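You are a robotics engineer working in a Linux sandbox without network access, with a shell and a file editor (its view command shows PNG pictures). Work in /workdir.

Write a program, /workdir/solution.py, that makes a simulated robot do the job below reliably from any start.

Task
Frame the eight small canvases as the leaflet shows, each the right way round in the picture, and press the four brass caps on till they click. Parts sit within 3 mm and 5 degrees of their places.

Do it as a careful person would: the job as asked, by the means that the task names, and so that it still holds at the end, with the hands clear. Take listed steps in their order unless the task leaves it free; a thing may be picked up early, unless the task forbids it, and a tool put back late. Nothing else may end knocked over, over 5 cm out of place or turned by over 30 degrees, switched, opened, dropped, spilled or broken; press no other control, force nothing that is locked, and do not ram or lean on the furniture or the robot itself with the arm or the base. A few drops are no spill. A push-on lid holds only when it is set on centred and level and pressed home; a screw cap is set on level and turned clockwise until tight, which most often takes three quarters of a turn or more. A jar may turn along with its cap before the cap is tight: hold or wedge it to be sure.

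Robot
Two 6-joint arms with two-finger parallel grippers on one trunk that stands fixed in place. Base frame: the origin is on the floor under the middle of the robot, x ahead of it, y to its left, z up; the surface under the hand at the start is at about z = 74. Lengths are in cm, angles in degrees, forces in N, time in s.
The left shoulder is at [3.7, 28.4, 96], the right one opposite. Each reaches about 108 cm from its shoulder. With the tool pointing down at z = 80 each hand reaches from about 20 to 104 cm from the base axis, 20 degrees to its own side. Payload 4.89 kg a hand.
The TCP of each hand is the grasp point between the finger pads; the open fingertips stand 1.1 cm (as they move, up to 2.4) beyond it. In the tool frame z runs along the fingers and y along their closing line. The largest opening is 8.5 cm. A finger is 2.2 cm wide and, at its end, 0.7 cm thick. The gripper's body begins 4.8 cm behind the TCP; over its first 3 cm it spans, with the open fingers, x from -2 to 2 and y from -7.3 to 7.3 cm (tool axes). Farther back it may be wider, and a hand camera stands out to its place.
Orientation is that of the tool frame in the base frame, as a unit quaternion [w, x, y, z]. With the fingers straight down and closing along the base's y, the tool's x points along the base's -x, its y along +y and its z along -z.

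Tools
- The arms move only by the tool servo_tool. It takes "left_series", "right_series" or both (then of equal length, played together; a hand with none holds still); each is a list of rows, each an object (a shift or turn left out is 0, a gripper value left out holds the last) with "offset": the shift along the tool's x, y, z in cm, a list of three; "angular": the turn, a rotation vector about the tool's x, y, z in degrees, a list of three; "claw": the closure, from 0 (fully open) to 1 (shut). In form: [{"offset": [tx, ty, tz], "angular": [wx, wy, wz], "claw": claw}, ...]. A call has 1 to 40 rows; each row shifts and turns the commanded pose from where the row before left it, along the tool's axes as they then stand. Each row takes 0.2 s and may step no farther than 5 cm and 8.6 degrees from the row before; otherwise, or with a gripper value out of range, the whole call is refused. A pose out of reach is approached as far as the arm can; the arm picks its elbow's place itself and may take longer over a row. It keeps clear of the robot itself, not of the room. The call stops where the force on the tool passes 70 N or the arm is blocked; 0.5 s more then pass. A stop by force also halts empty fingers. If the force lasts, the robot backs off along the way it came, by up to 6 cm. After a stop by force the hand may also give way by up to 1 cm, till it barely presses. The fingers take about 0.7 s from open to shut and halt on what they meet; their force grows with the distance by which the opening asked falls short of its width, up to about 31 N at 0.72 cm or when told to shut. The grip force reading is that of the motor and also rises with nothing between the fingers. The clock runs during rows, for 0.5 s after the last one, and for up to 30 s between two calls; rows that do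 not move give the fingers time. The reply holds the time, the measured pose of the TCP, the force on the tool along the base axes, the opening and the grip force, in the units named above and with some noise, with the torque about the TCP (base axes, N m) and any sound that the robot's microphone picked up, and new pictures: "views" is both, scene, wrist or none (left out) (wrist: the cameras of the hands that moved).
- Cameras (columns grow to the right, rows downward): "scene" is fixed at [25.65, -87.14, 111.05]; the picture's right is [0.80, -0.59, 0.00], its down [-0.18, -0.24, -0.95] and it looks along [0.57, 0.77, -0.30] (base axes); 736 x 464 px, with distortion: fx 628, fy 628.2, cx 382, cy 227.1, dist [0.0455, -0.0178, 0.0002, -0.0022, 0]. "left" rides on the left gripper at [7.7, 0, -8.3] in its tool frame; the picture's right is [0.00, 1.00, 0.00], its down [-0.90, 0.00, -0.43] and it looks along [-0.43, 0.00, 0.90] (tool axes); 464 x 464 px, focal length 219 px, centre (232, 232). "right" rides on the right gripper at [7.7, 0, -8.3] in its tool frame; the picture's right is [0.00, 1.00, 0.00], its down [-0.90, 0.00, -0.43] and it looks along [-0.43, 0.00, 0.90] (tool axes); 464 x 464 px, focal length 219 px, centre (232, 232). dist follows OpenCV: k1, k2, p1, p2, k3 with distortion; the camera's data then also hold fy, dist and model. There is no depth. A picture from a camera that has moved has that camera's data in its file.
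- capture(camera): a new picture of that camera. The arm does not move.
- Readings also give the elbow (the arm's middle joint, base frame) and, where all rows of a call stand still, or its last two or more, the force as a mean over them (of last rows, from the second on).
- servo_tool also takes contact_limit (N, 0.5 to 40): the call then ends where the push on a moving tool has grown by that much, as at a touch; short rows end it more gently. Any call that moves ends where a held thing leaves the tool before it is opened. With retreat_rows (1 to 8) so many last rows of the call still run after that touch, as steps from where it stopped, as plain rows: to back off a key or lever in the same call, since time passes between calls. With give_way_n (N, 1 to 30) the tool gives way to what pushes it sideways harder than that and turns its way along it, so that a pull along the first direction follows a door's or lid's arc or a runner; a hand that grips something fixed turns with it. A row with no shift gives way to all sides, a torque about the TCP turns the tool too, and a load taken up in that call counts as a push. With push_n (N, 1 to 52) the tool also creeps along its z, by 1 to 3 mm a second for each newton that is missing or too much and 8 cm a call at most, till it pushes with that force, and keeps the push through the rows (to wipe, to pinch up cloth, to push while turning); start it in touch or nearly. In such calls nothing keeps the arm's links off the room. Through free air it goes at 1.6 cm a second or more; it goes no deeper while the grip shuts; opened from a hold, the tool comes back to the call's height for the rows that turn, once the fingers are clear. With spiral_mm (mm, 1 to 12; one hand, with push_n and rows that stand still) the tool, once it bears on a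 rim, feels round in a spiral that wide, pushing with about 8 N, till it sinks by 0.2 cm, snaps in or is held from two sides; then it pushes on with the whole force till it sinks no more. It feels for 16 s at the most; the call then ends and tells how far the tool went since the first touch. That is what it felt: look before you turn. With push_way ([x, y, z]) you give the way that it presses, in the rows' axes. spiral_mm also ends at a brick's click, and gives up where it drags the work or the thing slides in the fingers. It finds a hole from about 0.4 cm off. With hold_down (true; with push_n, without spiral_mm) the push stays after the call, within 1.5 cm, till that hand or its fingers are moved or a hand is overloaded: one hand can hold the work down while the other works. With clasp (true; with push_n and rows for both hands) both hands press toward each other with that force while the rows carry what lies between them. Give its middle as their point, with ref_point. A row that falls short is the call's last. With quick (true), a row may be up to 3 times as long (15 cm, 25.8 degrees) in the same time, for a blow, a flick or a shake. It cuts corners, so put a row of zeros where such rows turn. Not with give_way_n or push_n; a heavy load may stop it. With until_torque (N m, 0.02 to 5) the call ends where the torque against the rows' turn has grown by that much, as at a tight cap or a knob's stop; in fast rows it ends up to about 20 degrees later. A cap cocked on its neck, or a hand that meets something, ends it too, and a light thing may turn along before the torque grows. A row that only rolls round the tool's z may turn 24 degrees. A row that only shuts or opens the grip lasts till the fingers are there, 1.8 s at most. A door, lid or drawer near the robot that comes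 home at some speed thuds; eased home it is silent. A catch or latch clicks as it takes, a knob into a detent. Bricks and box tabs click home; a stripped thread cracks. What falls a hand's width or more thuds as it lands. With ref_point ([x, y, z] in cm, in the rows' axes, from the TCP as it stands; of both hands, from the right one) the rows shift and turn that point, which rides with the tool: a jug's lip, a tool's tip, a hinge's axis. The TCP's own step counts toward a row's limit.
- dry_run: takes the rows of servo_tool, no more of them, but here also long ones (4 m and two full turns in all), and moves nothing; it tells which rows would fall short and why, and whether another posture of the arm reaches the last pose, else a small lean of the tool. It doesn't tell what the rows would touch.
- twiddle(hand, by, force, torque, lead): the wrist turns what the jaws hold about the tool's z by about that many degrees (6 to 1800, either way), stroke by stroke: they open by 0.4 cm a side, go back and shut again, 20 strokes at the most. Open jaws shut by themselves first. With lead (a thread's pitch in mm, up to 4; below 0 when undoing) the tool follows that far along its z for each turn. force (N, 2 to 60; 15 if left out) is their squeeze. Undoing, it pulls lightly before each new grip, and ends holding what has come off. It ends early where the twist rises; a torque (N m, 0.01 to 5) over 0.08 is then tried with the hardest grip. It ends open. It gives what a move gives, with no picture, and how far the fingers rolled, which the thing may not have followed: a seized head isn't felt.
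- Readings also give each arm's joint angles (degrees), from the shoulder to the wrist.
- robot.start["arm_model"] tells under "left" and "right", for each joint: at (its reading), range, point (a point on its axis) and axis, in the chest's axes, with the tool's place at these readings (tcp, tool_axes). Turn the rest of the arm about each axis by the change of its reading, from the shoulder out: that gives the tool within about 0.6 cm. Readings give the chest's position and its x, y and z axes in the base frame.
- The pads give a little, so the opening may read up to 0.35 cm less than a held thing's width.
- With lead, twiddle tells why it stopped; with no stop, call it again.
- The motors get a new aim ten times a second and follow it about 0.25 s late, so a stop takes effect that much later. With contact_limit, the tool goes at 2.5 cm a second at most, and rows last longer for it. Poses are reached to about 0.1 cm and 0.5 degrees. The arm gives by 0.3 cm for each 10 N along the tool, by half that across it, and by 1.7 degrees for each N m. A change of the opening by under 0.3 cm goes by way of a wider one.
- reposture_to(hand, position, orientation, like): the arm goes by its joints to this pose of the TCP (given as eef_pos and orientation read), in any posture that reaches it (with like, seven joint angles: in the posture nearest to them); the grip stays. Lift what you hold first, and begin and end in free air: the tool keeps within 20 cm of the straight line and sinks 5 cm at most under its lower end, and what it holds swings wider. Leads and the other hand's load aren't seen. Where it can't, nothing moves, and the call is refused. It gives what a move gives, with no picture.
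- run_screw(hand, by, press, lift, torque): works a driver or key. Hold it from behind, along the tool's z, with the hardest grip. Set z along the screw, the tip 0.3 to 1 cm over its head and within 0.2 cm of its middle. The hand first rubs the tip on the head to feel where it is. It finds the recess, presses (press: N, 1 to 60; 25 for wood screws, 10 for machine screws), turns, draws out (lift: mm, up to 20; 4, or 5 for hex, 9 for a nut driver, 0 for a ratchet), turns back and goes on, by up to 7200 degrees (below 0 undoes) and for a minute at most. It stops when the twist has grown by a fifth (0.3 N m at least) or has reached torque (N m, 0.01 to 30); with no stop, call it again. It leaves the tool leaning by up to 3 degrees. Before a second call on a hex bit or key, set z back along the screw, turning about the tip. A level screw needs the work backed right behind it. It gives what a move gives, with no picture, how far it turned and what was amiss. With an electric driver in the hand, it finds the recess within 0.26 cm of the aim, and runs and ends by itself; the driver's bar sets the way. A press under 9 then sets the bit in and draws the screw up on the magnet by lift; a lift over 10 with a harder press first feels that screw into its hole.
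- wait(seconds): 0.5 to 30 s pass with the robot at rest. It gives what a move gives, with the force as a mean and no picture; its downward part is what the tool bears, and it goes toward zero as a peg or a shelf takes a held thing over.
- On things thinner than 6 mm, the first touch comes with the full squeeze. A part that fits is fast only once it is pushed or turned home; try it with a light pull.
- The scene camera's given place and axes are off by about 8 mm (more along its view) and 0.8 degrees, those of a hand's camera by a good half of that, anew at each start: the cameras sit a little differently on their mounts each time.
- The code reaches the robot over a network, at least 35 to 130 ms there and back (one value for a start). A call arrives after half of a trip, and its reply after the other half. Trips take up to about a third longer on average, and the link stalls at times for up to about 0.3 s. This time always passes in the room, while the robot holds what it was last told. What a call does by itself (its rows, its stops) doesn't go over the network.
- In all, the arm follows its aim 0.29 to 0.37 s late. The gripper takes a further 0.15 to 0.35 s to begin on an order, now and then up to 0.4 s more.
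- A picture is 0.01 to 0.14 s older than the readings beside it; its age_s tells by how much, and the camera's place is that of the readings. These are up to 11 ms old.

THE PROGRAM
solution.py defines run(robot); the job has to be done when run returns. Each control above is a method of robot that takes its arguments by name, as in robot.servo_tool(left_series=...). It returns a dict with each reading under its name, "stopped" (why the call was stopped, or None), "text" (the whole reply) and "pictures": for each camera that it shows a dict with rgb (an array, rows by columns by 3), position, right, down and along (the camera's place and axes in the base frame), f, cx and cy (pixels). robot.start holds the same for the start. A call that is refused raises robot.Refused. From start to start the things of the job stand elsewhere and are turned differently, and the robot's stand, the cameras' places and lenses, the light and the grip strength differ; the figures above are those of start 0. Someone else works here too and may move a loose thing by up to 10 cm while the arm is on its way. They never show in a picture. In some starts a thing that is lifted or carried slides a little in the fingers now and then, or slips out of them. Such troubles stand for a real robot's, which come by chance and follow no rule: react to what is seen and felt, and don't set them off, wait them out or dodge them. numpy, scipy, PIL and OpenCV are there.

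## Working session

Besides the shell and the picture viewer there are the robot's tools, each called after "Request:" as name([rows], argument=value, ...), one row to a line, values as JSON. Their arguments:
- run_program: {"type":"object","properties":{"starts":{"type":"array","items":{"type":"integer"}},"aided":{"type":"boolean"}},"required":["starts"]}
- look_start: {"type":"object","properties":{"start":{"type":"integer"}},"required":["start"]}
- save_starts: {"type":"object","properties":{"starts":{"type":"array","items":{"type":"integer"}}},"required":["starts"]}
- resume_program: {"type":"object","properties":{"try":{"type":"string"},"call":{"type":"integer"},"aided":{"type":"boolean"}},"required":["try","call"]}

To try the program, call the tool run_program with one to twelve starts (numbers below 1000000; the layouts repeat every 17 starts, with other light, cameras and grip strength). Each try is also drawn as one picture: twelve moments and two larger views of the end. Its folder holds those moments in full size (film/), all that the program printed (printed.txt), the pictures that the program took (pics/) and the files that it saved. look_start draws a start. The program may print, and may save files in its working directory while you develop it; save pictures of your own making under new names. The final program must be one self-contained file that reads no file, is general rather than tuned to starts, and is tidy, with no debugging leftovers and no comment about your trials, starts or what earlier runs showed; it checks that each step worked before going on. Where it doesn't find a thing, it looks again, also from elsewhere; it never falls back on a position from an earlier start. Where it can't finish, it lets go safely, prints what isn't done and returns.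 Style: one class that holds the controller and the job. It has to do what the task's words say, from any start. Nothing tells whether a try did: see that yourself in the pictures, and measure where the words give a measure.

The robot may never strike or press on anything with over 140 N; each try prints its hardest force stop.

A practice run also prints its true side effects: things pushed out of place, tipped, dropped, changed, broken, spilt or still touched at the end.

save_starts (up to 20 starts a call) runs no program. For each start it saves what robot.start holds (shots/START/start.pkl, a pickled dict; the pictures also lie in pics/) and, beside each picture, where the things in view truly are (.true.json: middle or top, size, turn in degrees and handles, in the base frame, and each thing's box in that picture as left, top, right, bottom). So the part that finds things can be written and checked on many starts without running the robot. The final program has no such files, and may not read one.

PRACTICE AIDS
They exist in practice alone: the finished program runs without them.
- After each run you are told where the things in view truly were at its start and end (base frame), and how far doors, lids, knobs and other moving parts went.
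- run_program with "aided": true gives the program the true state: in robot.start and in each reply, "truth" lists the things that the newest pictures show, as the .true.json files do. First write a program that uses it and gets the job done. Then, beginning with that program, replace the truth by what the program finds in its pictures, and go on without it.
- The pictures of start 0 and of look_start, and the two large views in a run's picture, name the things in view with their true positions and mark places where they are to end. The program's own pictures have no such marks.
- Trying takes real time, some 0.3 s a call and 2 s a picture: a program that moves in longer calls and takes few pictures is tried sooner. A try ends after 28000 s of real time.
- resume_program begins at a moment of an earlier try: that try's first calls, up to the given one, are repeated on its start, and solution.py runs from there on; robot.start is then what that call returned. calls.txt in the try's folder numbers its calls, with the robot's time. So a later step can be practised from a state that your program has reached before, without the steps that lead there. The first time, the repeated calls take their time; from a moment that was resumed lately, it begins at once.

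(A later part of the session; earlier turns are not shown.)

```bash
cd /workdir/dev; cat a_head.py b_geo.py
```

```text
"""Frame eight mini canvases on their backing board and press the corner caps on.

Lengths are in cm, angles in degrees. A pose is a 4 x 4 matrix in the base frame. A thing's
own frame has its origin under its middle, z up and, for the board and rails, x lengthwise.
"""
from copy import copy
from itertools import product
from types import SimpleNamespace

import cv2
import numpy as np
from scipy.spatial import ConvexHull, cKDTree
from scipy.spatial.transform import Rotation

TABLE = 74.0
ROOM = ((50, 122), (-80, 84))
SURVEYS = ((70, 6), (78, 14), (62, -4))
SIDES = {'left': 1, 'right': -1}
OPEN = 8.55
PATIENCE = 8
CAMERA = (7.7, 0.0, -8.3)
CAMERA_AXES = np.array([[0, -0.9023, -0.4311], [1, 0, 0], [0, -0.4311, 0.9023]])

# The kit.
BOARD = (30.8, 23.0, 1.06)
BLOCK = (3.3, 5.8, 0.95)
CANVAS = (5.06, 7.56, 1.53)
RAILS = {'long rail': (30.86, 1.96, 2.33), 'short rail': (23.06, 1.96, 2.33)}
LAP = 2.06
CAP = (1.7, 1.7, 1.6)
SLOTS = [(x, y) for y in (4.45, -4.45) for x in (-9.6, -3.2, 3.2, 9.6)]
PINS = [(x, y) for x in (-14.45, 14.45) for y in (-10.55, 10.55)]
PIN_TOP = 4.4

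# The picture in reading order, the order in which the leaflet lays it, and a sketch of it.
COLOURS = ['blue', 'yellow', 'orange', 'purple', 'teal', 'green', 'brown', 'red']
LAYING = ['purple', 'orange', 'yellow', 'blue', 'red', 'brown', 'green', 'teal']
SKETCH = """
bbbbbbbbbb yyyyyyyyyy yyoooooooo pppppppppp
bbb.bbb.bb yyyyyyyyyy yooooooooo ppppp..ppp
bb.......b yyyyyyyyyy oooooooooo ppppp..ppp
b......... .yyyyyyyyy oooooooooo ppppp...pp
bbbbb..... .yyyyyyyyy oooooooooo oppppp..pp
bbbbbbbbbb yyyyyyyyyo oooooooooo oppppppppp
bbbbbbbbbb yyyyyyyyyo oooooooooo pppppppppp
bbbbbbbbbb yyyyyyyyyy oooooooooo pppppppppp
bbbbbbbbbb yyyyyyyyyy oooooooooo oppppppppp
bbbbbbbbbb yy.....yyy oooooooooo pppppppppp
bbbbbbbbbb yy.....yyy oooo#ooooo pppppppppp
bbbbbbbbby yy.....yyy yooooooooo pp#pp#####
bb####bbby yyy....o## oooooooooo p#########
########by ooy####### ###o##oo## ##########
########## ########## ########## ##########
tttttttttt tggggggggg nnnn#nnnnn rrrrrrrrrr
ttttt-tttt tggggggggg nnnn#nnnnn rrrrrrrrrr
ttttt-tttt tggggggggg nnnn##nnnn rrrrrrrrrr
tttt..tttt tggggggggg nnnn#nnnnn rrrrrrrrrr
ttt...tttt gggggggggg nnnn#nnnnn rrrrrrrrrr
tttttttttt gggggggggg nnnn#nnnnn rrrrr-rrr-
tttttttttt gggggggggg nnnnn#nnnn rrr-------
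tttttttttt gggggggggg nnnn##nn-- ----------
tttttttttt gggggggggg nnnn#nn--- -rrrrrrrrr
tttttttttt gggggggggg nnnnn----- rrrrrrrrrr
tttttttttg gggggggggg nnn-n--nnn rrrrrrrrrr
tttttttttg ggggggg--g -------nnn rrrrrrrrrr
tttttttttg gg-------- ---nnnnnnn rrrrrrrrrr
ttttttttgg g---g---g- nnnnnnnnnn rrrrrrrrrr
ttttttttg- ----gggggg nnnnnnnnnn rrrrrrrrrr
"""
LETTERS = dict(zip('byoptgnr.-#', COLOURS + ['white', 'cream', 'slate']))

# How things look in a picture that is scaled to make the table white.
PAINTS = {
    'table': (0.9, 0.9, 0.9), 'board': (0.28, 0.28, 0.28),
    'block': (0.9, 0.75, 0.54), 'rail': (0.76, 0.57, 0.37), 'brass': (0.55, 0.42, 0.15),
    'steel': (0.5, 0.5, 0.5), 'blue': (0.26, 0.41, 0.82), 'yellow': (1.05, 0.92, 0.3),
    'orange': (1.02, 0.52, 0.2), 'purple': (0.51, 0.34, 0.7), 'teal': (0.22, 0.65, 0.7),
    'green': (0.35, 0.65, 0.39), 'brown': (0.57, 0.41, 0.31), 'red': (0.9, 0.27, 0.26),
    'white': (1.08, 1.08, 1.08), 'cream': (1.05, 0.98, 0.78), 'slate': (0.26, 0.29, 0.33),
}
HOLES = {'rail': (0.3, 0.3, 0.3), 'cap': (0.15, 0.1, 0.03)}

# Edges are told by their change of hue more than of brightness, which shadows upset.
SHADE_IGNORED = {'board': [0.9], 'rail': [0.9], 'canvas': [0.0, 0.9], 'cap': [0.0, 0.9]}
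CLEAR_EDGE = {'board': 0.05, 'rail': 0.05, 'canvas': 0.05, 'cap': 0.14}

# How far a fit may move a pose: along and about the thing's x, y and z.
STEADY = np.array([0.03, 0.03, 0, 0, 0, 0.12])
SEATED = np.array([0.2, 0.2, 0, 0, 0, 1])
LYING = np.array([2, 2, 0, 0, 0, 15])
FALLEN = {'board': LYING, 'canvas': np.array([2, 2, 1, 12, 12, 15]),
          'rail': np.array([2, 2, 1, 8, 6, 15]), 'cap': np.array([2, 2, 1, 0, 0, 25])}
GRIPPED = {'rail': np.array([0.03, 0.1, 0.3, 0, 0, 0.6]), 'cap': np.array([0.02, 0.02, 0.3, 0, 0, 0])}
SLID = {'rail': np.array([0.8, 0.1, 0.3, 0, 6, 0.6]), 'cap': np.array([0.1, 0.1, 0.6, 0, 0, 0])}

# How far a fitted part can be from the middle of its place.
PLAY = np.array([0.12, 0.12, 0, 0, 0, 0.4])

# Heights above the table at which a fallen part may lie, and the ways in which a fit is started
# from a rough pose: (roll onto another side, further twist, x, y, yaw).
LEVELS = (0.0, 1.0, 2.0, 2.6, 3.3)
TRIALS = {
    'board': list(product([0], [0], (0, 1.2, -1.2), (0, 1.2, -1.2), (0, 2.5, -2.5))),
    'canvas': [(0, 0, 0, 0, 0)],
    'rail': [(roll, twist, x, 0, yaw) for twist in (0, 30, -30)
             for roll, yaw in ((0, 0), (180, 0), (90, 0), (90, 180))
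             for x in ((0, 1.2, -1.2) if twist else (0, 0.7, -0.7, 1.4, -1.4))],
    'cap': [(0, 0, 0, 0, 0), (180, 0, 0, 0, 0)] + [(90, 0, 0, 0, yaw) for yaw in range(0, 360, 45)],
}

# How far a part that lies on the wrong side is turned, so that it settles on the next one.
TIPPING = {'rail': 61, 'cap': 84}


# ---------------------------------------------------------------- geometry

def flat(x=0.0, y=0.0, z=0.0, yaw=0.0):
    """The level pose at a point, turned about z."""
    c, s = np.cos(np.radians(yaw)), np.sin(np.radians(yaw))
    return np.array([[c, -s, 0, x], [s, c, 0, y], [0, 0, 1, z], [0, 0, 0, 1.0]])


def framed(place, axes):
    pose = np.eye(4)
    pose[:3, :3], pose[:3, 3] = axes, place
    return pose


def stepped(step):
    """The pose made of a shift and a rotation vector, six numbers in all."""
    return framed(step[:3], Rotation.from_rotvec(np.array(step[3:], float), degrees=True).as_matrix())


def step_between(first, second):
    """The shift and rotation vector, in the first pose's axes, that lead to the second."""
    step = inverse(first) @ second
    return np.r_[step[:3, 3], Rotation.from_matrix(step[:3, :3]).as_rotvec(degrees=True)]


def inverse(pose):
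    return framed(-pose[:3, 3] @ pose[:3, :3], pose[:3, :3].T)


def carried(pose, points):
    return np.asarray(points) @ pose[:3, :3].T + pose[:3, 3]


def raised(pose, by):
    return flat(z=by) @ pose


def yaw_of(pose):
    return np.degrees(np.arctan2(pose[1, 0] - pose[0, 1], pose[0, 0] + pose[1, 1]))


def levelled(pose, z):
    return flat(*pose[:2, 3], z, yaw_of(pose))


def wrapped(angle):
    return (angle + 180) % 360 - 180


def unit(vectors):
    return vectors / (np.linalg.norm(vectors, axis=-1, keepdims=True) + 1e-12)


def ramp(values, zero, one):
    return np.clip((values - zero) / (one - zero), 0, 1)


def margins(polygon, points):
    """How far points lie inside a convex polygon, given by the equations of its sides."""
    return -(points[:, :2] @ polygon[:, :2].T + polygon[:, 2]).max(1)


def corners(low, high):
    return np.array(list(product(*zip(low, high))), float)


def slab(size, x=0.0, y=0.0, z=0.0):
    """The corners of a box that stands on the given point."""
    length, width, height = size
    return corners((x - length / 2, y - width / 2, z), (x + length / 2, y + width / 2, z + height))


def ring(radius, x, y, z, count=16):
    angles = np.arange(count) * 2 * np.pi / count
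    return np.c_[x + radius * np.cos(angles), y + radius * np.sin(angles), np.full(count, z)]


# ---------------------------------------------------------------- models of the parts

def ridge_points(points, spacing=0.2):
    """Rows of (point, direction, two face normals) along the edges of a convex solid."""
    hull = ConvexHull(points)
    rows = []
    for face, others in enumerate(hull.neighbors):
        for corner, other in enumerate(others):
            normals = hull.equations[[face, other], :3]
            if face < other and normals[0] @ normals[1] < 0.9999:
                a, b = points[np.delete(hull.simplices[face], corner)]
                length = np.linalg.norm(b - a)
                count = int(np.clip(length / spacing, 1, 60))
                ends = min(0.15 / length, 0.3)
                shares = ends + (1 - 2 * ends) * (np.arange(count) + 0.5) / count
                rows += [[a + share * (b - a), unit(b - a), *normals] for share in shares]
    return np.array(rows)


def skin_points(low, high):
    """Points all over a box, 0.7 apart at most."""
    lines = [np.linspace(a, b, int((b - a) / 0.7) + 2) for a, b in zip(low, high)]
    points = np.array(list(product(*lines)))
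    return points[((points == low) | (points == high)).any(1)]


def new_thing(name, kind, size, solids, holes=(), screens=()):
    """A thing made of convex solids, each given as (corner points, paint).

    Holes are (x, z, facing) of their rims in the first solid. Screens are further solids whose
    edges are not used to find the thing.
    """
    ridges = [(ridge_points(points), index) for index, (points, _) in enumerate(solids)]
    for x, z, facing in holes:
        out = ring(1.0, 0, 0, 0, 24)
        up = np.tile((0, 0, facing), (24, 1))
        ridges.append((np.stack([(x, 0, z) + 0.385 * out, np.cross(up, out), up, -up - 0.01 * out], 1), -1))
    solids = [*solids, *screens]
    return SimpleNamespace(
        name=name, kind=kind, size=np.array(size), solids=solids,
        pose=None, roll=0, sure=False, place=None, faces=[], troubles=0,
        skin=np.concatenate([skin_points(points.min(0), points.max(0)) for points, _ in solids]),
        low=np.array([points.min(0) for points, _ in solids]),
        high=np.array([points.max(0) for points, _ in solids]),
        paints=np.array([PAINTS[paint] for _, paint in solids]),
        ridges=np.concatenate([rows for rows, _ in ridges]),
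        owners=np.concatenate([np.full(len(rows), index) for rows, index in ridges]))


def new_board(pose=None, fitted=()):
    """The board with its blocks and pins and the parts that are fitted to it."""
    length, width, height = BLOCK
    solids = [(slab(BOARD), 'board')]
    for x, y in SLOTS:
        foot = slab((length, width, height - 0.3), x, y, BOARD[2])
        crown = slab((length - 0.33, width - 0.33, height), x, y, BOARD[2])
        solids.append((np.r_[foot, crown], 'block'))
    screens = [(slab((0.55, 0.55, PIN_TOP - BOARD[2]), x, y, BOARD[2]), 'steel') for x, y in PINS]
    for part in fitted:
        (solids if part.kind == 'rail' else screens).extend(
            (carried(part.place, points), paint) for points, paint in part.solids)
    board = new_thing('board', 'board', BOARD, solids, screens=screens)
    crisp = (board.owners == 0) | (board.ridges[:, 0, 2] > BOARD[2] + height - 0.31)
    board.pose, board.ridges, board.owners = pose, board.ridges[crisp], board.owners[crisp]
    board.faces = [(part.place, face) for part in fitted for _, face in part.faces]
    return board


def new_canvas(colour):
    canvas = new_thing(colour, 'canvas', CANVAS, [(slab(CANVAS), colour)])
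    row, column = divmod(COLOURS.index(colour), 4)
    lines = SKETCH.split()[60 * row + column:60 * (row + 1):4]
    canvas.sketch = np.float32([[PAINTS[LETTERS[letter]] for letter in line] for line in lines])
    return canvas


def new_rail(name):
    """A long rail has its half laps below, a short one above."""
    length, width, height = RAILS[name]
    lap = 0 if name == 'long rail' else height / 2
    solids = [(slab((length, width, height / 2), z=lap), 'rail'),
              (slab((length - 2 * LAP, width, height / 2), z=height / 2 - lap), 'rail')]
    holes = [(end * (length - width) / 2, lap + (1 + facing) * height / 4, facing)
             for end, facing in product((-1, 1), repeat=2)]
    return new_thing(name, 'rail', RAILS[name], solids, holes)


def new_cap():
    profile = [(0.8, 0.0), (0.84, 0.2), (0.84, 1.13), (0.67, 1.36), (0.38, 1.52), (0.1, 1.57)]
    points = np.concatenate([ring(radius, 0, 0, z, 24) for radius, z in profile])
    return new_thing('cap', 'cap', CAP, [(points, 'brass')], [(0, 0, -1)])


def turn_over(thing, roll):
    """Lays a model on its foot (0), side (90) or head (180), by a turn about x. Its frame stays level."""
    turn = stepped([0, 0, 0, roll - thing.roll, 0, 0])
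    size = abs(carried(turn, thing.size))
    move = flat(z=size[2] / 2) @ turn @ flat(z=-thing.size[2] / 2)
    thing.low, thing.high = np.sort(carried(move, [thing.low, thing.high]), 0)
    thing.skin = carried(move, thing.skin)
    thing.ridges = carried(turn, thing.ridges) + np.outer((1, 0, 0, 0), move[:3, 3])
    thing.size, thing.roll = size, roll


def twisted(thing, angle):
    """The step that turns a thing about its lengthwise middle line."""
    return flat(z=thing.size[2] / 2) @ stepped([0, 0, 0, angle, 0, 0]) @ flat(z=-thing.size[2] / 2)


def aloft(part):
    """Whether a loose part lies on something other than the table."""
    return part.pose is not None and part.pose[2, 3] > TABLE + 0.3


def tipping(part):
    """The pose, on its edge, from which a part settles a quarter turn nearer to upright."""
    turn = stepped([0, 0, 0, -TIPPING[part.kind], 0, 0])
    return raised(turn, -carried(turn, slab(part.size))[:, 2].min())


# ---------------------------------------------------------------- arm and gripper

def fingertip(gap):
    """How far the fingertips stand beyond the TCP at this opening."""
    return np.sqrt(5.75 ** 2 - (gap / 2 - 0.55) ** 2) - 3.3


def pointing(x, y, z, yaw=0.0, lean=0.0, bank=0.0):
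    """A tool pose with the fingers down. At yaw 0 the camera is on the -x side. Lean swings the
    fingertips away from the camera's side, bank swings them along the closing line."""
    return flat(x, y, z, yaw) @ stepped([0, 0, 0, 0, 180 - lean, 0]) @ stepped([0, 0, 0, bank, 0, 0])


def backed(tool, by):
    return tool @ flat(z=-by)


def camera_at(x, y, z, yaw=0.0, lean=0.0):
    """The tool pose that puts the hand's camera at a point."""
    return pointing(x, y, z, yaw, lean) @ inverse(flat(*CAMERA))


def gripper_boxes(least, most):
    """Low and high corners of boxes round one half of a gripper that opens from least to most."""
    inner, outer, tip = least / 2, most / 2, fingertip(least)
    return np.array([
        [(-1.1, inner, tip - 1.5), (1.1, outer + 0.7, tip)],
        [(-1.1, inner, tip - 4.0), (1.1, outer + 1.5, tip - 1.4)],
        [(-2.0, 0.0, -4.8), (2.0, min(outer + 4.0, 7.3), tip - 4.2)],
        [(-2.0, 0.0, -7.8), (2.0, 7.3, -4.8)],
        [(-4.5, 0.0, -26.0), (4.5, 5.0, -7.0)],
        [(4.0, 0.0, -12.0), (10.6, 2.8, -7.0)]]).transpose(1, 0, 2)


def distance_to_boxes(points, low, high):
    """The least distance from any of the points to any of the boxes; below 0 if one is inside."""
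    if not len(points):
        return np.inf
    beyond = np.maximum(low[:, None] - points, points - high[:, None])
    return (np.linalg.norm(np.maximum(beyond, 0), axis=2) + np.minimum(beyond.max(2), 0)).min()


def arm_measures(start, hand):
    """The few lengths of an arm that decide what it can reach."""
    model = start['arm_model'][hand]
    points, normal = np.array(model['point']), np.array(model['axis'][1])
    tcp = np.array(model['tcp'])
    along = unit(tcp - points[6])
    wrist = tcp + along * ((points[5] - tcp) @ along)

    def apart(a, b):
        return np.linalg.norm(np.cross(a - b, normal))

    return SimpleNamespace(
        base=points[0] + start['chest position'], side=(wrist - points[0]) @ normal,
        span=apart(points[1], points[3]) + apart(points[3], points[4]),
        link=apart(points[4], wrist), tool=np.linalg.norm(tcp - wrist))


def posture(arm, tool):
    """The reach to spare, the heading of the arm's plane and the last joint's angle."""
    along = tool[:3, 2]
    wrist = tool[:3, 3] - arm.tool * along - arm.base
    heading = np.arctan2(wrist[1], wrist[0]) - np.arcsin(np.clip(arm.side / np.hypot(*wrist[:2]), -1, 1))
    ahead = np.array([np.cos(heading), np.sin(heading), 0.0])
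    link = unit(-along[2] * ahead + (0, 0, along @ ahead))
    spare = arm.span - np.hypot((wrist - arm.link * link) @ ahead, wrist[2] - arm.link * link[2])
    return spare, np.degrees(heading), np.degrees(np.arctan2(-link @ tool[:3, 1], -link @ tool[:3, 0]))


def strain(arm, tool):
    """How awkward it is to work at a pose and a little above it; infinite if out of reach."""
    spare, _, spin = posture(arm, raised(tool, 5))
    spare = min(spare, posture(arm, backed(tool, 9))[0] + 1.5)
    if spare < 0.6 or abs(spin) > 168:
        return np.inf
    return 2 * np.exp(-spare / 1.2) + 0.5 * (spin / 150) ** 2


def drawn_in(arm, tool, by):
    """A pose moved towards the shoulder, but not close to it."""
    inward = (arm.base - tool[:3, 3]) * (1, 1, 0)
    return flat(*(np.clip(np.linalg.norm(inward) - 58, 0, by) * unit(inward))) @ tool


def path(arm, start, goal, pace=4.5):
    """Poses from start to goal. The tool turns the way round that its last joint allows."""
    (_, *first), (_, *last) = posture(arm, start), posture(arm, goal)
    turn = sum(last) - sum(first)
    turn += wrapped(yaw_of(goal @ inverse(start)) - turn)
    rest = step_between(flat(yaw=turn) @ start, goal) * (0, 0, 0, 1, 1, 1)
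    shift = goal[:3, 3] - start[:3, 3]
    count = int(max(np.linalg.norm(shift) / pace, (abs(turn) + np.linalg.norm(rest)) / 8) + 0.999) or 1
    return [framed(start[:3, 3] + share * shift,
                   (flat(yaw=share * turn) @ start @ stepped(share * rest))[:3, :3])
            for share in np.arange(1, count + 1) / count]


def new_grip(width, yaw, ahead, height, lean, bank, style, spare=1.0, cost=0.0):
    """A way to hold a part, with the fingertips at a height and so far ahead of its middle."""
    return SimpleNamespace(
        tool=backed(flat(yaw=yaw) @ pointing(ahead, 0, height, 0, lean, bank), fingertip(width)),
        width=width, opening=min(width + spare + 0.85 * bool(bank), OPEN), banked=bool(bank), style=style,
        cost=cost + (lean / 20) ** 2 + 2.5 * (width > 7) + (10 + abs(bank) / 4) * bool(bank))


def deep_grips(part):
    """Ways to lift a rail or cap off other things. Central, low and wide open, they suit any way it lies."""
    turn, shift, spare = {'rail': (180, 4.0, 2.4), 'cap': (30, 0.5, 1.7)}[part.kind]
    ways = product((1, 0.5), (0.65, 0.45, 0.25, 0.05), (0, 1, -1, 1.8, -1.8), (0, 12, -12, 24, -24),
                   range(0, 360, turn))
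    return [new_grip(min(part.size[1:]), yaw, side * shift, part.size[2] / 2 - depth, lean, 0, 'deep',
                     share * spare, abs(side) ** 3 - 16 * depth - 20 * share)
            for share, depth, side, lean, yaw in ways]


def grips(part):
    """Ways to hold a level part. Grips of one style leave it sitting alike in the fingers.

    An upright rail is held towards one end, so that the hand's camera sees that end. For
    tipping, a rail is held by the top of its middle, a cap with the tool leaning against the turn.
    """
    slants = [(lean, 0) for lean in range(-42, 28, 6)]
    if part.kind == 'canvas':
        ways, low, tipping_ways = [(90, CANVAS[0]), (270, CANVAS[0]), (0, CANVAS[1]), (180, CANVAS[1])], 0.7, []
    elif part.kind == 'rail':
        ways, low = [(0, part.size[1]), (180, part.size[1])], part.size[2] - 1.28
        slants += [(0, bank) for bank in (-28, -22, -16, -10, 10, 16, 22, 28)]
        tipping_ways = [(width, yaw, 0, part.size[2] - 0.6, 0) for yaw, width in ways]
    else:
        yaws = range(90, 450, 90 if part.roll == 90 else 15)
        ways, low = [(yaw, part.size[0 if yaw % 180 else 1]) for yaw in yaws], 0.25
        tipping_ways = [(CAP[0], 90, 0.1, 0.72, 30)]
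    found = [new_grip(*way, 0, 'tipping') for way in tipping_ways if part.roll]
    for (yaw, width), (lean, bank) in product(ways, slants):
        sine, cosine = np.sin(np.radians(lean)), np.cos(np.radians(lean))
        ahead, height = 0.9 * sine, low + (1.1 if part.kind == 'cap' else 0.6) * abs(sine)
        if part.kind == 'rail' and not part.roll:
            above = 10.7 * cosine - 7.7 * sine + height - part.size[2]
            sight = 7.7 * cosine + 10.7 * sine + above * np.tan(np.radians(18 - lean))
            ahead = min(sight - part.size[0] / 2 - 0.3, 0.0)
        if bank:
            height = 0.3 + 2.5 * abs(np.sin(np.radians(bank)))
        style = (yaw if part.kind == 'canvas' or part.roll else 0, lean, bank)
        found.append(new_grip(width, yaw, ahead, height, lean, bank, style))
    return found
```

```bash
cd /workdir/dev; cat d_ctl.py
```

```text
class Framer:
    """Drives both arms and does the job. A step that fails raises RuntimeError and is tried anew."""

    def __init__(self, robot):
        self.robot = robot
        self.reading = robot.start
        self.arms = {hand: arm_measures(robot.start, hand) for hand in SIDES}
        self.aim = {hand: self.tool(hand) for hand in SIDES}
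        self.mount = {hand: np.eye(4) for hand in SIDES}
        self.white = {}
        self.working = None
        self.held = None
        self.clicked = False
        self.table = np.array([(0, 0, -99.0)])
        self.standing = np.zeros((0, 3))
        self.board = new_board()
        self.parts = ([new_canvas(colour) for colour in LAYING]
                      + [new_rail(name) for name in RAILS for _ in range(2)]
                      + [new_cap() for _ in PINS])

    # ------------------------------------------------------------ moving

    def tool(self, hand):
        w, x, y, z = self.reading[f'{hand}_orientation']
        return framed(self.reading[f'{hand}_eef_pos'], Rotation.from_quat([x, y, z, w]).as_matrix())

    def gap(self, hand):
        return self.reading[f'{hand}_finger_gap']

    def servo(self, hand, poses, gap=None, still=0, **options):
        """Runs the tool through the poses and tells why it was stopped, if it was."""
        steps = [step_between(a, b) for a, b in zip([self.aim[hand]] + poses, poses)]
        rows = [{'offset': step[:3].tolist(), 'angular': step[3:].tolist()} for step in steps]
        rows += [{} for _ in range(still)]
        if gap is not None:
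            rows[0]['claw'] = float(np.clip(1 - gap / OPEN, 0, 1))
        short = False
        for first in range(0, len(rows), 40):
            wanted = {key: value for key, value in options.items()
                      if key != 'views' or first + 40 >= len(rows)}
            self.reading = self.robot.servo_tool(**{f'{hand}_series': rows[first:first + 40]}, **wanted)
            self.clicked |= any(sound in self.reading['text'] for sound in ('snap', 'click'))
            if poses and not self.reading['stopped']:
                error = abs(step_between(poses[:first + 40][-1], self.tool(hand)))
                short = error[:3].max() > 3 or error[3:].max() > 6
            if short or self.reading['stopped']:
                break
        self.follow(hand, poses[-1] if poses else self.aim[hand], np.abs(steps + [np.zeros(6)]).sum(0))
        if self.held:
            self.held.part.pose = self.tool(hand) @ self.held.seat
            if self.gap(hand) < self.held.width - 0.45 or 'left the tool' in (self.reading['stopped'] or ''):
                self.held.part.pose, self.held.part.sure = levelled(self.held.part.pose, TABLE), False
                self.held = None
                raise RuntimeError('it slipped out of the fingers')
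        if short:
            raise RuntimeError('the arm fell short')
        return self.reading['stopped']

    def follow(self, hand, goal, travelled):
        """Keeps track of the commanded pose, from which the next rows count.

        Short moves end with a fresh small error, so their readings correct the belief in part.
        """
        error = step_between(goal, self.tool(hand))
        if self.reading['stopped']:
            self.aim[hand] = self.tool(hand)
        elif np.linalg.norm(self.reading[f'{hand}_wrist_force']) > 3:
            self.aim[hand] = goal
        elif abs(error[:3]).max() > 0.6 or abs(error[3:]).max() > 1.5:
            self.aim[hand] = self.tool(hand)
        else:
            shares = [0.0 if amount < least else 0.35 if amount < 4 else 1.0
                      for amount, least in ((travelled[:3].sum(), 0.1), (travelled[3:].sum(), 0.5))]
            self.aim[hand] = goal @ stepped(error * np.repeat(shares, 3))

    def go(self, hand, goal, pace=4.5, **options):
        return self.servo(hand, path(self.arms[hand], self.aim[hand], goal, pace), **options)

    def grip(self, hand, gap):
        self.servo(hand, [], gap, still=1)

    def travel(self, hand, goal, gap=None, look=False, pace=4.5):
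        """Goes to a pose through free air, nearer to the robot where the straight way won't do."""
        self.use(hand)
        arm, start = self.arms[hand], self.aim[hand]
        cloud = self.cloud(self.held and self.held.part)
        routes = []
        for pull in (0, 4, 8, 14, 22, 32, 44):
            inner = [drawn_in(arm, pose, pull) for pose in (start, goal)]
            stops = [start, *(inner if pull else []), goal]
            poses = [pose for a, b in zip(stops, stops[1:]) for pose in path(arm, a, b, pace)]
            trouble = sum(max(0.3 - posture(arm, pose)[0], 0)
                          + max(1.0 - self.room_for(pose, self.gap(hand), self.gap(hand), cloud), 0)
                          for pose in poses[:-1])
            routes.append((trouble + pull / 100, poses))
            if not trouble:
                break
        poses = min(routes, key=lambda route: route[0])[1]
        return self.arrive(hand, poses, gap, look)

    def arrive(self, hand, poses, gap=None, look=False):
        """Runs through poses that should be free; with look, returns the picture from the last."""
        options = {'still': 2, 'views': 'wrist'} if look else {}
        if self.servo(hand, poses, gap, **options):
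            raise RuntimeError('the arm was stopped on its way')
        return self.view(hand, self.reading['pictures'][hand]) if look else None

    def move(self, hand, goal, gap=None, look=False, pace=3.0):
        return self.arrive(hand, path(self.arms[hand], self.aim[hand], goal, pace), gap, look)

    def use(self, hand):
        """Makes way for this hand by parking the other."""
        if self.working not in (None, hand):
            self.park(self.working)
        self.working = hand

    def rise(self, hand):
        """Draws a low hand back along its fingers, clear of all that lies on the table."""
        arm, lack = self.arms[hand], TABLE + 12 - self.aim[hand][2, 3]
        if lack > 0:
            tool = backed(self.aim[hand], (lack + 1) / -self.aim[hand][2, 2])
            self.move(hand, drawn_in(arm, tool, 1.5 * max(1 - posture(arm, tool)[0], 0)))

    def park(self, hand):
        self.working = hand
        self.rise(hand)
        self.travel(hand, pointing(56, 52 * SIDES[hand], TABLE + 26), None if self.held else OPEN)
        self.working = None

    # ------------------------------------------------------------ free space

    def others(self, *things):
        """The board and the loose parts besides these things, as far as their poses are known."""
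        return [other for other in [self.board] + self.parts
                if other.pose is not None and other.place is None and not any(other is thing for thing in things)]

    def cloud(self, *without):
        """Points on all that stands on the table. The leaflets get a wide berth."""
        berth = corners((-2, -2.5, -2), (2, 2.5, 2))
        return np.concatenate([carried(other.pose, other.skin) for other in self.others(*without)]
                              + [(self.standing[:, None] + berth).reshape(-1, 3)])

    def room_for(self, tool, least, most, cloud):
        """The least distance between the gripper at a pose and the cloud."""
        near = cloud[(abs(cloud - backed(tool, 5)[:3, 3]) < (15, 15, 9.5)).all(1)]
        points = carried(inverse(tool), near)
        points[:, 1] = abs(points[:, 1])
        return distance_to_boxes(points, *gripper_boxes(least, most))

    def table_margin(self, points):
        return margins(self.table, points).min()

    def footing(self, thing, pose, cloud):
        """A thing's distance, lying at a pose, from the cloud and from the table's edge."""
        low, high = thing.size * (-0.5, -0.5, -99), thing.size * (0.5, 0.5, 99)
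        return (distance_to_boxes(carried(inverse(pose), cloud), low[None], high[None]),
                self.table_margin(carried(pose, slab(thing.size))))

    # ------------------------------------------------------------ seeing

    def view(self, hand, picture):
        """A picture, scaled to a white table, with the pose of the camera that took it."""
        rgb = np.float32(picture['rgb'])
        if hand not in self.white:
            colours = rgb[:250].reshape(-1, 3)
            level = colours.min(1)
            self.white[hand] = np.median(colours[level > 0.75 * np.percentile(level, 95)], 0)
        axes = np.array([picture['right'], picture['down'], picture['along']]).T
        axes = Rotation.from_matrix(axes).as_matrix()
        tool = framed(self.tool(hand)[:3, 3], axes @ np.linalg.inv(CAMERA_AXES))
        view = SimpleNamespace(
            hand=hand, image=rgb / self.white[hand], gap=self.gap(hand), tool=tool, table=self.table,
            given=framed(carried(tool, CAMERA), axes), focal=picture['f'],
            centre=np.array([picture['cx'], picture['cy']]) - 0.5)
        view.pose = view.given @ self.mount[hand]
        view.clear = clear_of_hand(view)
        return view

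    def look_from(self, hand, tool):
        return self.travel(hand, tool, None if self.held else OPEN, True)

    def survey(self, hand, x, lean):
        """A row of pictures over one hand's half of the table, from the outside in."""
        return [self.look_from(hand, camera_at(x, SIDES[hand] * y, TABLE + 34, 0, lean))
                for y in (56, 43, 30, 17, 5)]

    def calibrate(self, hand):
        """Finds how the camera really sits on the hand, from pictures of the board from all round."""
        x, y = self.board.pose[:2, 3]
        side, around = SIDES[hand], []
        for yaw, lean, height in ((0, 0, 26), (-65, 10, 21), (-25, -18, 19), (55, -5, 17),
                                  (110, -25, 21), (145, -25, 16)):
            for back in range(2, 20, 3):
                tool = flat(x - back, y + side * back / 2) @ camera_at(0, 0, TABLE + height, side * yaw, lean)
                if posture(self.arms[hand], tool)[0] > 1:
                    around.append(self.look_from(hand, tool))
                    break
        start, mount = self.board.pose, self.mount[hand]
        slack = np.r_[LYING, 1, 1, 1, 1.5, 1.5, 1.5]
        for reach in (14, 12, 10, 8, 6, 4, 3, 2, 2, 2):
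            terms = [edge_terms(view, self.board, [], reach) for view in around]
            drift = np.r_[step_between(start, self.board.pose), step_between(np.eye(4), mount)]
            step, _ = robust_step(*(np.concatenate(values) for values in zip(*terms)), reach, drift, slack)
            self.board.pose, mount = self.board.pose @ stepped(step[:6]), mount @ stepped(step[6:])
            for view in around:
                view.pose = view.given @ mount
        if fit_model(self.board, self.board.pose, around, [], STEADY, [2]).support < 0.85:
            return False
        self.mount[hand] = mount
        return True

    def check(self, thing, start, views, slack=LYING):
        """The fit of a thing near a starting pose, or None if the pictures don't show it there.

        A canvas that has been seen from close by is known by its brushwork, and so is a board
        that carries such canvases. A cap on the frame mirrors the paint, which blurs its outline.
        """
        def distance(view):
            return np.linalg.norm(view.pose[:3, 3] - start[:3, 3])

        views = sorted(views, key=distance)[:4]
        if thing.kind == 'canvas' and thing.faces:
            fit = fit_model(thing, start, views, [], slack, (12, 10, 6, 3, 2), brush_terms)
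            return fit if fit.seen > 20 and fit.support > 0.4 else None
        reach = np.clip(0.8 * views[0].focal / distance(views[0]), 3, 14)
        fit = fit_model(thing, start, views, self.others(thing), slack, np.geomspace(reach, 2, 5).round())
        mirroring = thing.kind == 'cap' and fit.pose[2, 3] > TABLE + 1.5
        if fit.seen < 12 or fit.support < (0.4 if mirroring else 0.6):
            return None
        if mirroring:
            return None if self.paint_shows(thing, fit.pose, views) else fit
        if thing.kind != 'canvas':
            painted = fit_model(thing, fit.pose, views, [], SEATED, (4, 2), brush_terms)
            return None if painted.seen > 20 and painted.support < 0.25 else fit
        best = max(views, key=lambda view: face_seen(view, fit.pose)[1].mean().round(1))
        right, reversed_ = (resemblance(thing, fit.pose @ flat(yaw=turn), best) for turn in (0, 180))
        return fit if right > max(0.45, reversed_ + 0.15) else None

    def paint_shows(self, thing, pose, views):
        """Whether the brushwork that a thing at this pose would hide is seen all the same."""
        board, model = copy(self.board), copy(thing)
        board.faces = sorted(board.faces, key=lambda face: np.linalg.norm((board.pose @ face[0] - pose)[:2, 3]))[:1]
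        model.pose = pose
        whole, rest = (np.concatenate([brush_terms(view, board, others, 2)[1] for view in views])
                       for others in ([], [model]))
        return whole.sum() - rest.sum() > 0.5 * (len(whole) - len(rest)) + 0.1

    def possible(self, thing, pose):
        """Whether a thing can lie at this pose: over the table, not in another thing, not in mid-air."""
        along = np.linspace(-0.35, 0.35, 9) if thing.kind == 'rail' else [0]
        points = carried(pose, [(x, 0, 1 if thing.kind in ('board', 'canvas') else 0.5) for x in along] * thing.size)
        room = np.inf
        for other in self.others(thing):
            stout = (other.high - other.low).min(1) > 0.6
            local = carried(inverse(other.pose), points)
            room = min(room, distance_to_boxes(local, other.low[stout], other.high[stout]))
        if thing.kind == 'cap' and (room < 0.5 or min(room, points[0, 2] - TABLE) > 1.25):
            return False
        return room > 0.3 and margins(self.table, points).mean() > -3

    def guesses(self, thing, views, window, levels):
        """The possible poses, best first, at which the pictures look most like the thing."""
        scored = [entry for level in levels for entry in sightings(thing, views, window, TABLE + level)]
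        poses = [pose for _, pose in sorted(scored, key=lambda entry: -entry[0]) if self.possible(thing, pose)]
        if thing is self.board and thing.pose is not None:
            poses = [pose @ flat(yaw=0 if pose[:3, 0] @ thing.pose[:3, 0] > 0 else 180) for pose in poses]
        return poses[:12]

    def find(self, thing, views, starts, fallen=False):
        """Fits a thing from several starting poses; sets its pose to the best fit, if there is one.

        A thing that may have fallen is also tried tilted, off the table top and on its other sides.
        A rail's twist is left out of its pose, since closing fingers undo it.
        """
        trials = [trial for trial in TRIALS[thing.kind] if fallen or not any(trial[:2])]
        best, best_roll = None, thing.roll
        for start, (roll, twist, x, y, yaw) in product(starts, trials):
            if best and best.support > 0.85 and (twist or (roll, twist, x, y, yaw) == trials[0]):
                break
            turn_over(thing, roll)
            pose = start @ flat(x, y, 0, yaw) @ twisted(thing, twist)
            fit = self.check(thing, pose, views, FALLEN[thing.kind] if fallen else LYING)
            if fit and fallen and abs(carried(fit.pose, slab(thing.size * (1, 1, 0)))[:, 2] - TABLE).max() < 0.6:
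                fit = self.check(thing, levelled(fit.pose, TABLE), views)
            if (fit and fit.spread[:2].max() < 0.12 and self.possible(thing, fit.pose)
                    and (not best or fit.support > best.support)):
                best, best_roll = fit, roll
        turn_over(thing, best_roll)
        if best:
            twist = np.degrees(np.arctan2(*best.pose[2, 1:3])) if thing.kind == 'rail' else 0
            thing.pose, thing.sure = best.pose @ twisted(thing, -twist), True
        return bool(best)

    def look_round(self, thing, guess, levels):
        """Looks for a thing from three sides, at and around a pose."""
        x, y = guess[:2, 3]
        hand = self.working
        if not self.held and (not hand or y * SIDES[hand] < -15):
            hand = 'left' if y > 0 else 'right'
        height = 27 if thing.kind in ('board', 'rail') else 21
        views = [self.overlook(hand, x + ahead, y + side, height) for ahead, side in ((0, -10), (6, 0), (0, 10))]
        if thing is not self.board:
            self.track_board(views[1])
        starts = self.guesses(thing, views, ((x - 16, x + 16), (y - 16, y + 16)), levels)
        return self.find(thing, views, starts + [guess], fallen=True)

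    def search(self, thing):
        """Looks for a thing round where it last was, then wherever on the table something is like it."""
        levels = LEVELS[:1] if thing is self.board else LEVELS
        if self.working:
            self.rise(self.working)
        if thing.pose is not None and self.look_round(thing, thing.pose, levels):
            return
        visited = []
        for x, lean in SURVEYS:
            views = [view for hand in ([self.working] if self.held else SIDES) for view in self.survey(hand, x, lean)]
            for guess in self.guesses(thing, views, ROOM, levels)[:6]:
                if all(np.linalg.norm((guess - other)[:2, 3]) > 6 for other in visited):
                    visited.append(guess)
                    if self.look_round(thing, guess, levels):
                        return
        raise RuntimeError('it is nowhere to be seen')

    def overlook(self, hand, x, y, height):
        """A picture of a spot from as nearly above it as the arm can."""
        for back in range(5, 60, 3):
            way = unit(np.array([x, y]) - self.arms[hand].base[:2])
            lean = np.clip(np.degrees(np.arctan2(back, height)) - 15, 0, 30)
            tool = camera_at(*((x, y) - back * way), TABLE + height, np.degrees(np.arctan2(*way[::-1])), lean)
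            if posture(self.arms[hand], tool)[0] > 1 and self.room_for(tool, OPEN, OPEN, self.cloud()) > 3:
                break
        return self.look_from(hand, tool)

    def track_board(self, view):
        """Brings the board's pose up to date; False if it isn't where it was.

        Its edges tell the pose best, but the canvases on it are harder to mistake.
        """
        board = self.board
        others = [other for other in self.others(board) if np.linalg.norm((other.pose - view.tool)[:2, 3]) < 32]

        def by_edges(start):
            return fit_model(board, start, [view], others, 2 * STEADY, (5, 4, 3, 2, 2))

        fit = by_edges(board.pose)
        painted = fit_model(board, board.pose, [view], others, 8 * STEADY, (12, 6, 3, 2), brush_terms)
        if painted.seen > 20:
            if painted.support < 0.25:
                return False
            if fit.support < 0.7 or np.linalg.norm((painted.pose - fit.pose)[:2, 3]) > 0.35:
                fit = by_edges(painted.pose)
        elif fit.seen < 10:
            return True
        elif fit.support < 0.7:
            fit = fit_model(board, board.pose, [view], others, 8 * STEADY, (14, 10, 6, 4, 2, 2))
            if fit.support < 0.5 or fit.spread[:2].max() > 0.04:
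                return False
        board.pose = fit.pose
        return True

    def take_stock(self):
        """Surveys the table, calibrates both cameras and finds all the parts.

        Short rails are found before long ones, so that none is taken for the end of a long one.
        """
        for hand in SIDES:
            self.park(hand)
        taken = []
        for x, lean in SURVEYS[:1] + SURVEYS:
            views = [view for hand in SIDES for view in self.survey(hand, x, lean)]
            taken += views
            self.board.pose = next(iter(self.guesses(self.board, views, ROOM, LEVELS[:1])), None)
            if self.board.pose is not None and self.calibrate('right') and self.calibrate('left'):
                break
        else:
            raise RuntimeError('the board was not found')
        self.board.pose = self.board.pose @ flat(yaw=0 if self.board.pose[0, 1] > 0 else 180)
        for view in taken:
            view.pose = view.given @ self.mount[view.hand]
        self.table = table_outline(taken)
        points = standing_points(views)
        self.standing = points[(abs(carried(inverse(self.board.pose), points)) > (17, 13, 99)).any(1)]
        for view in views:
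            view.table = self.table
        for part in sorted(self.parts, key=lambda part: (part.kind == 'cap', part.size[0])):
            self.find(part, views, self.guesses(part, views, ROOM, LEVELS[:1]))
        for part in self.parts:
            if part.pose is None:
                self.attempt(part.name, self.search, part)
```

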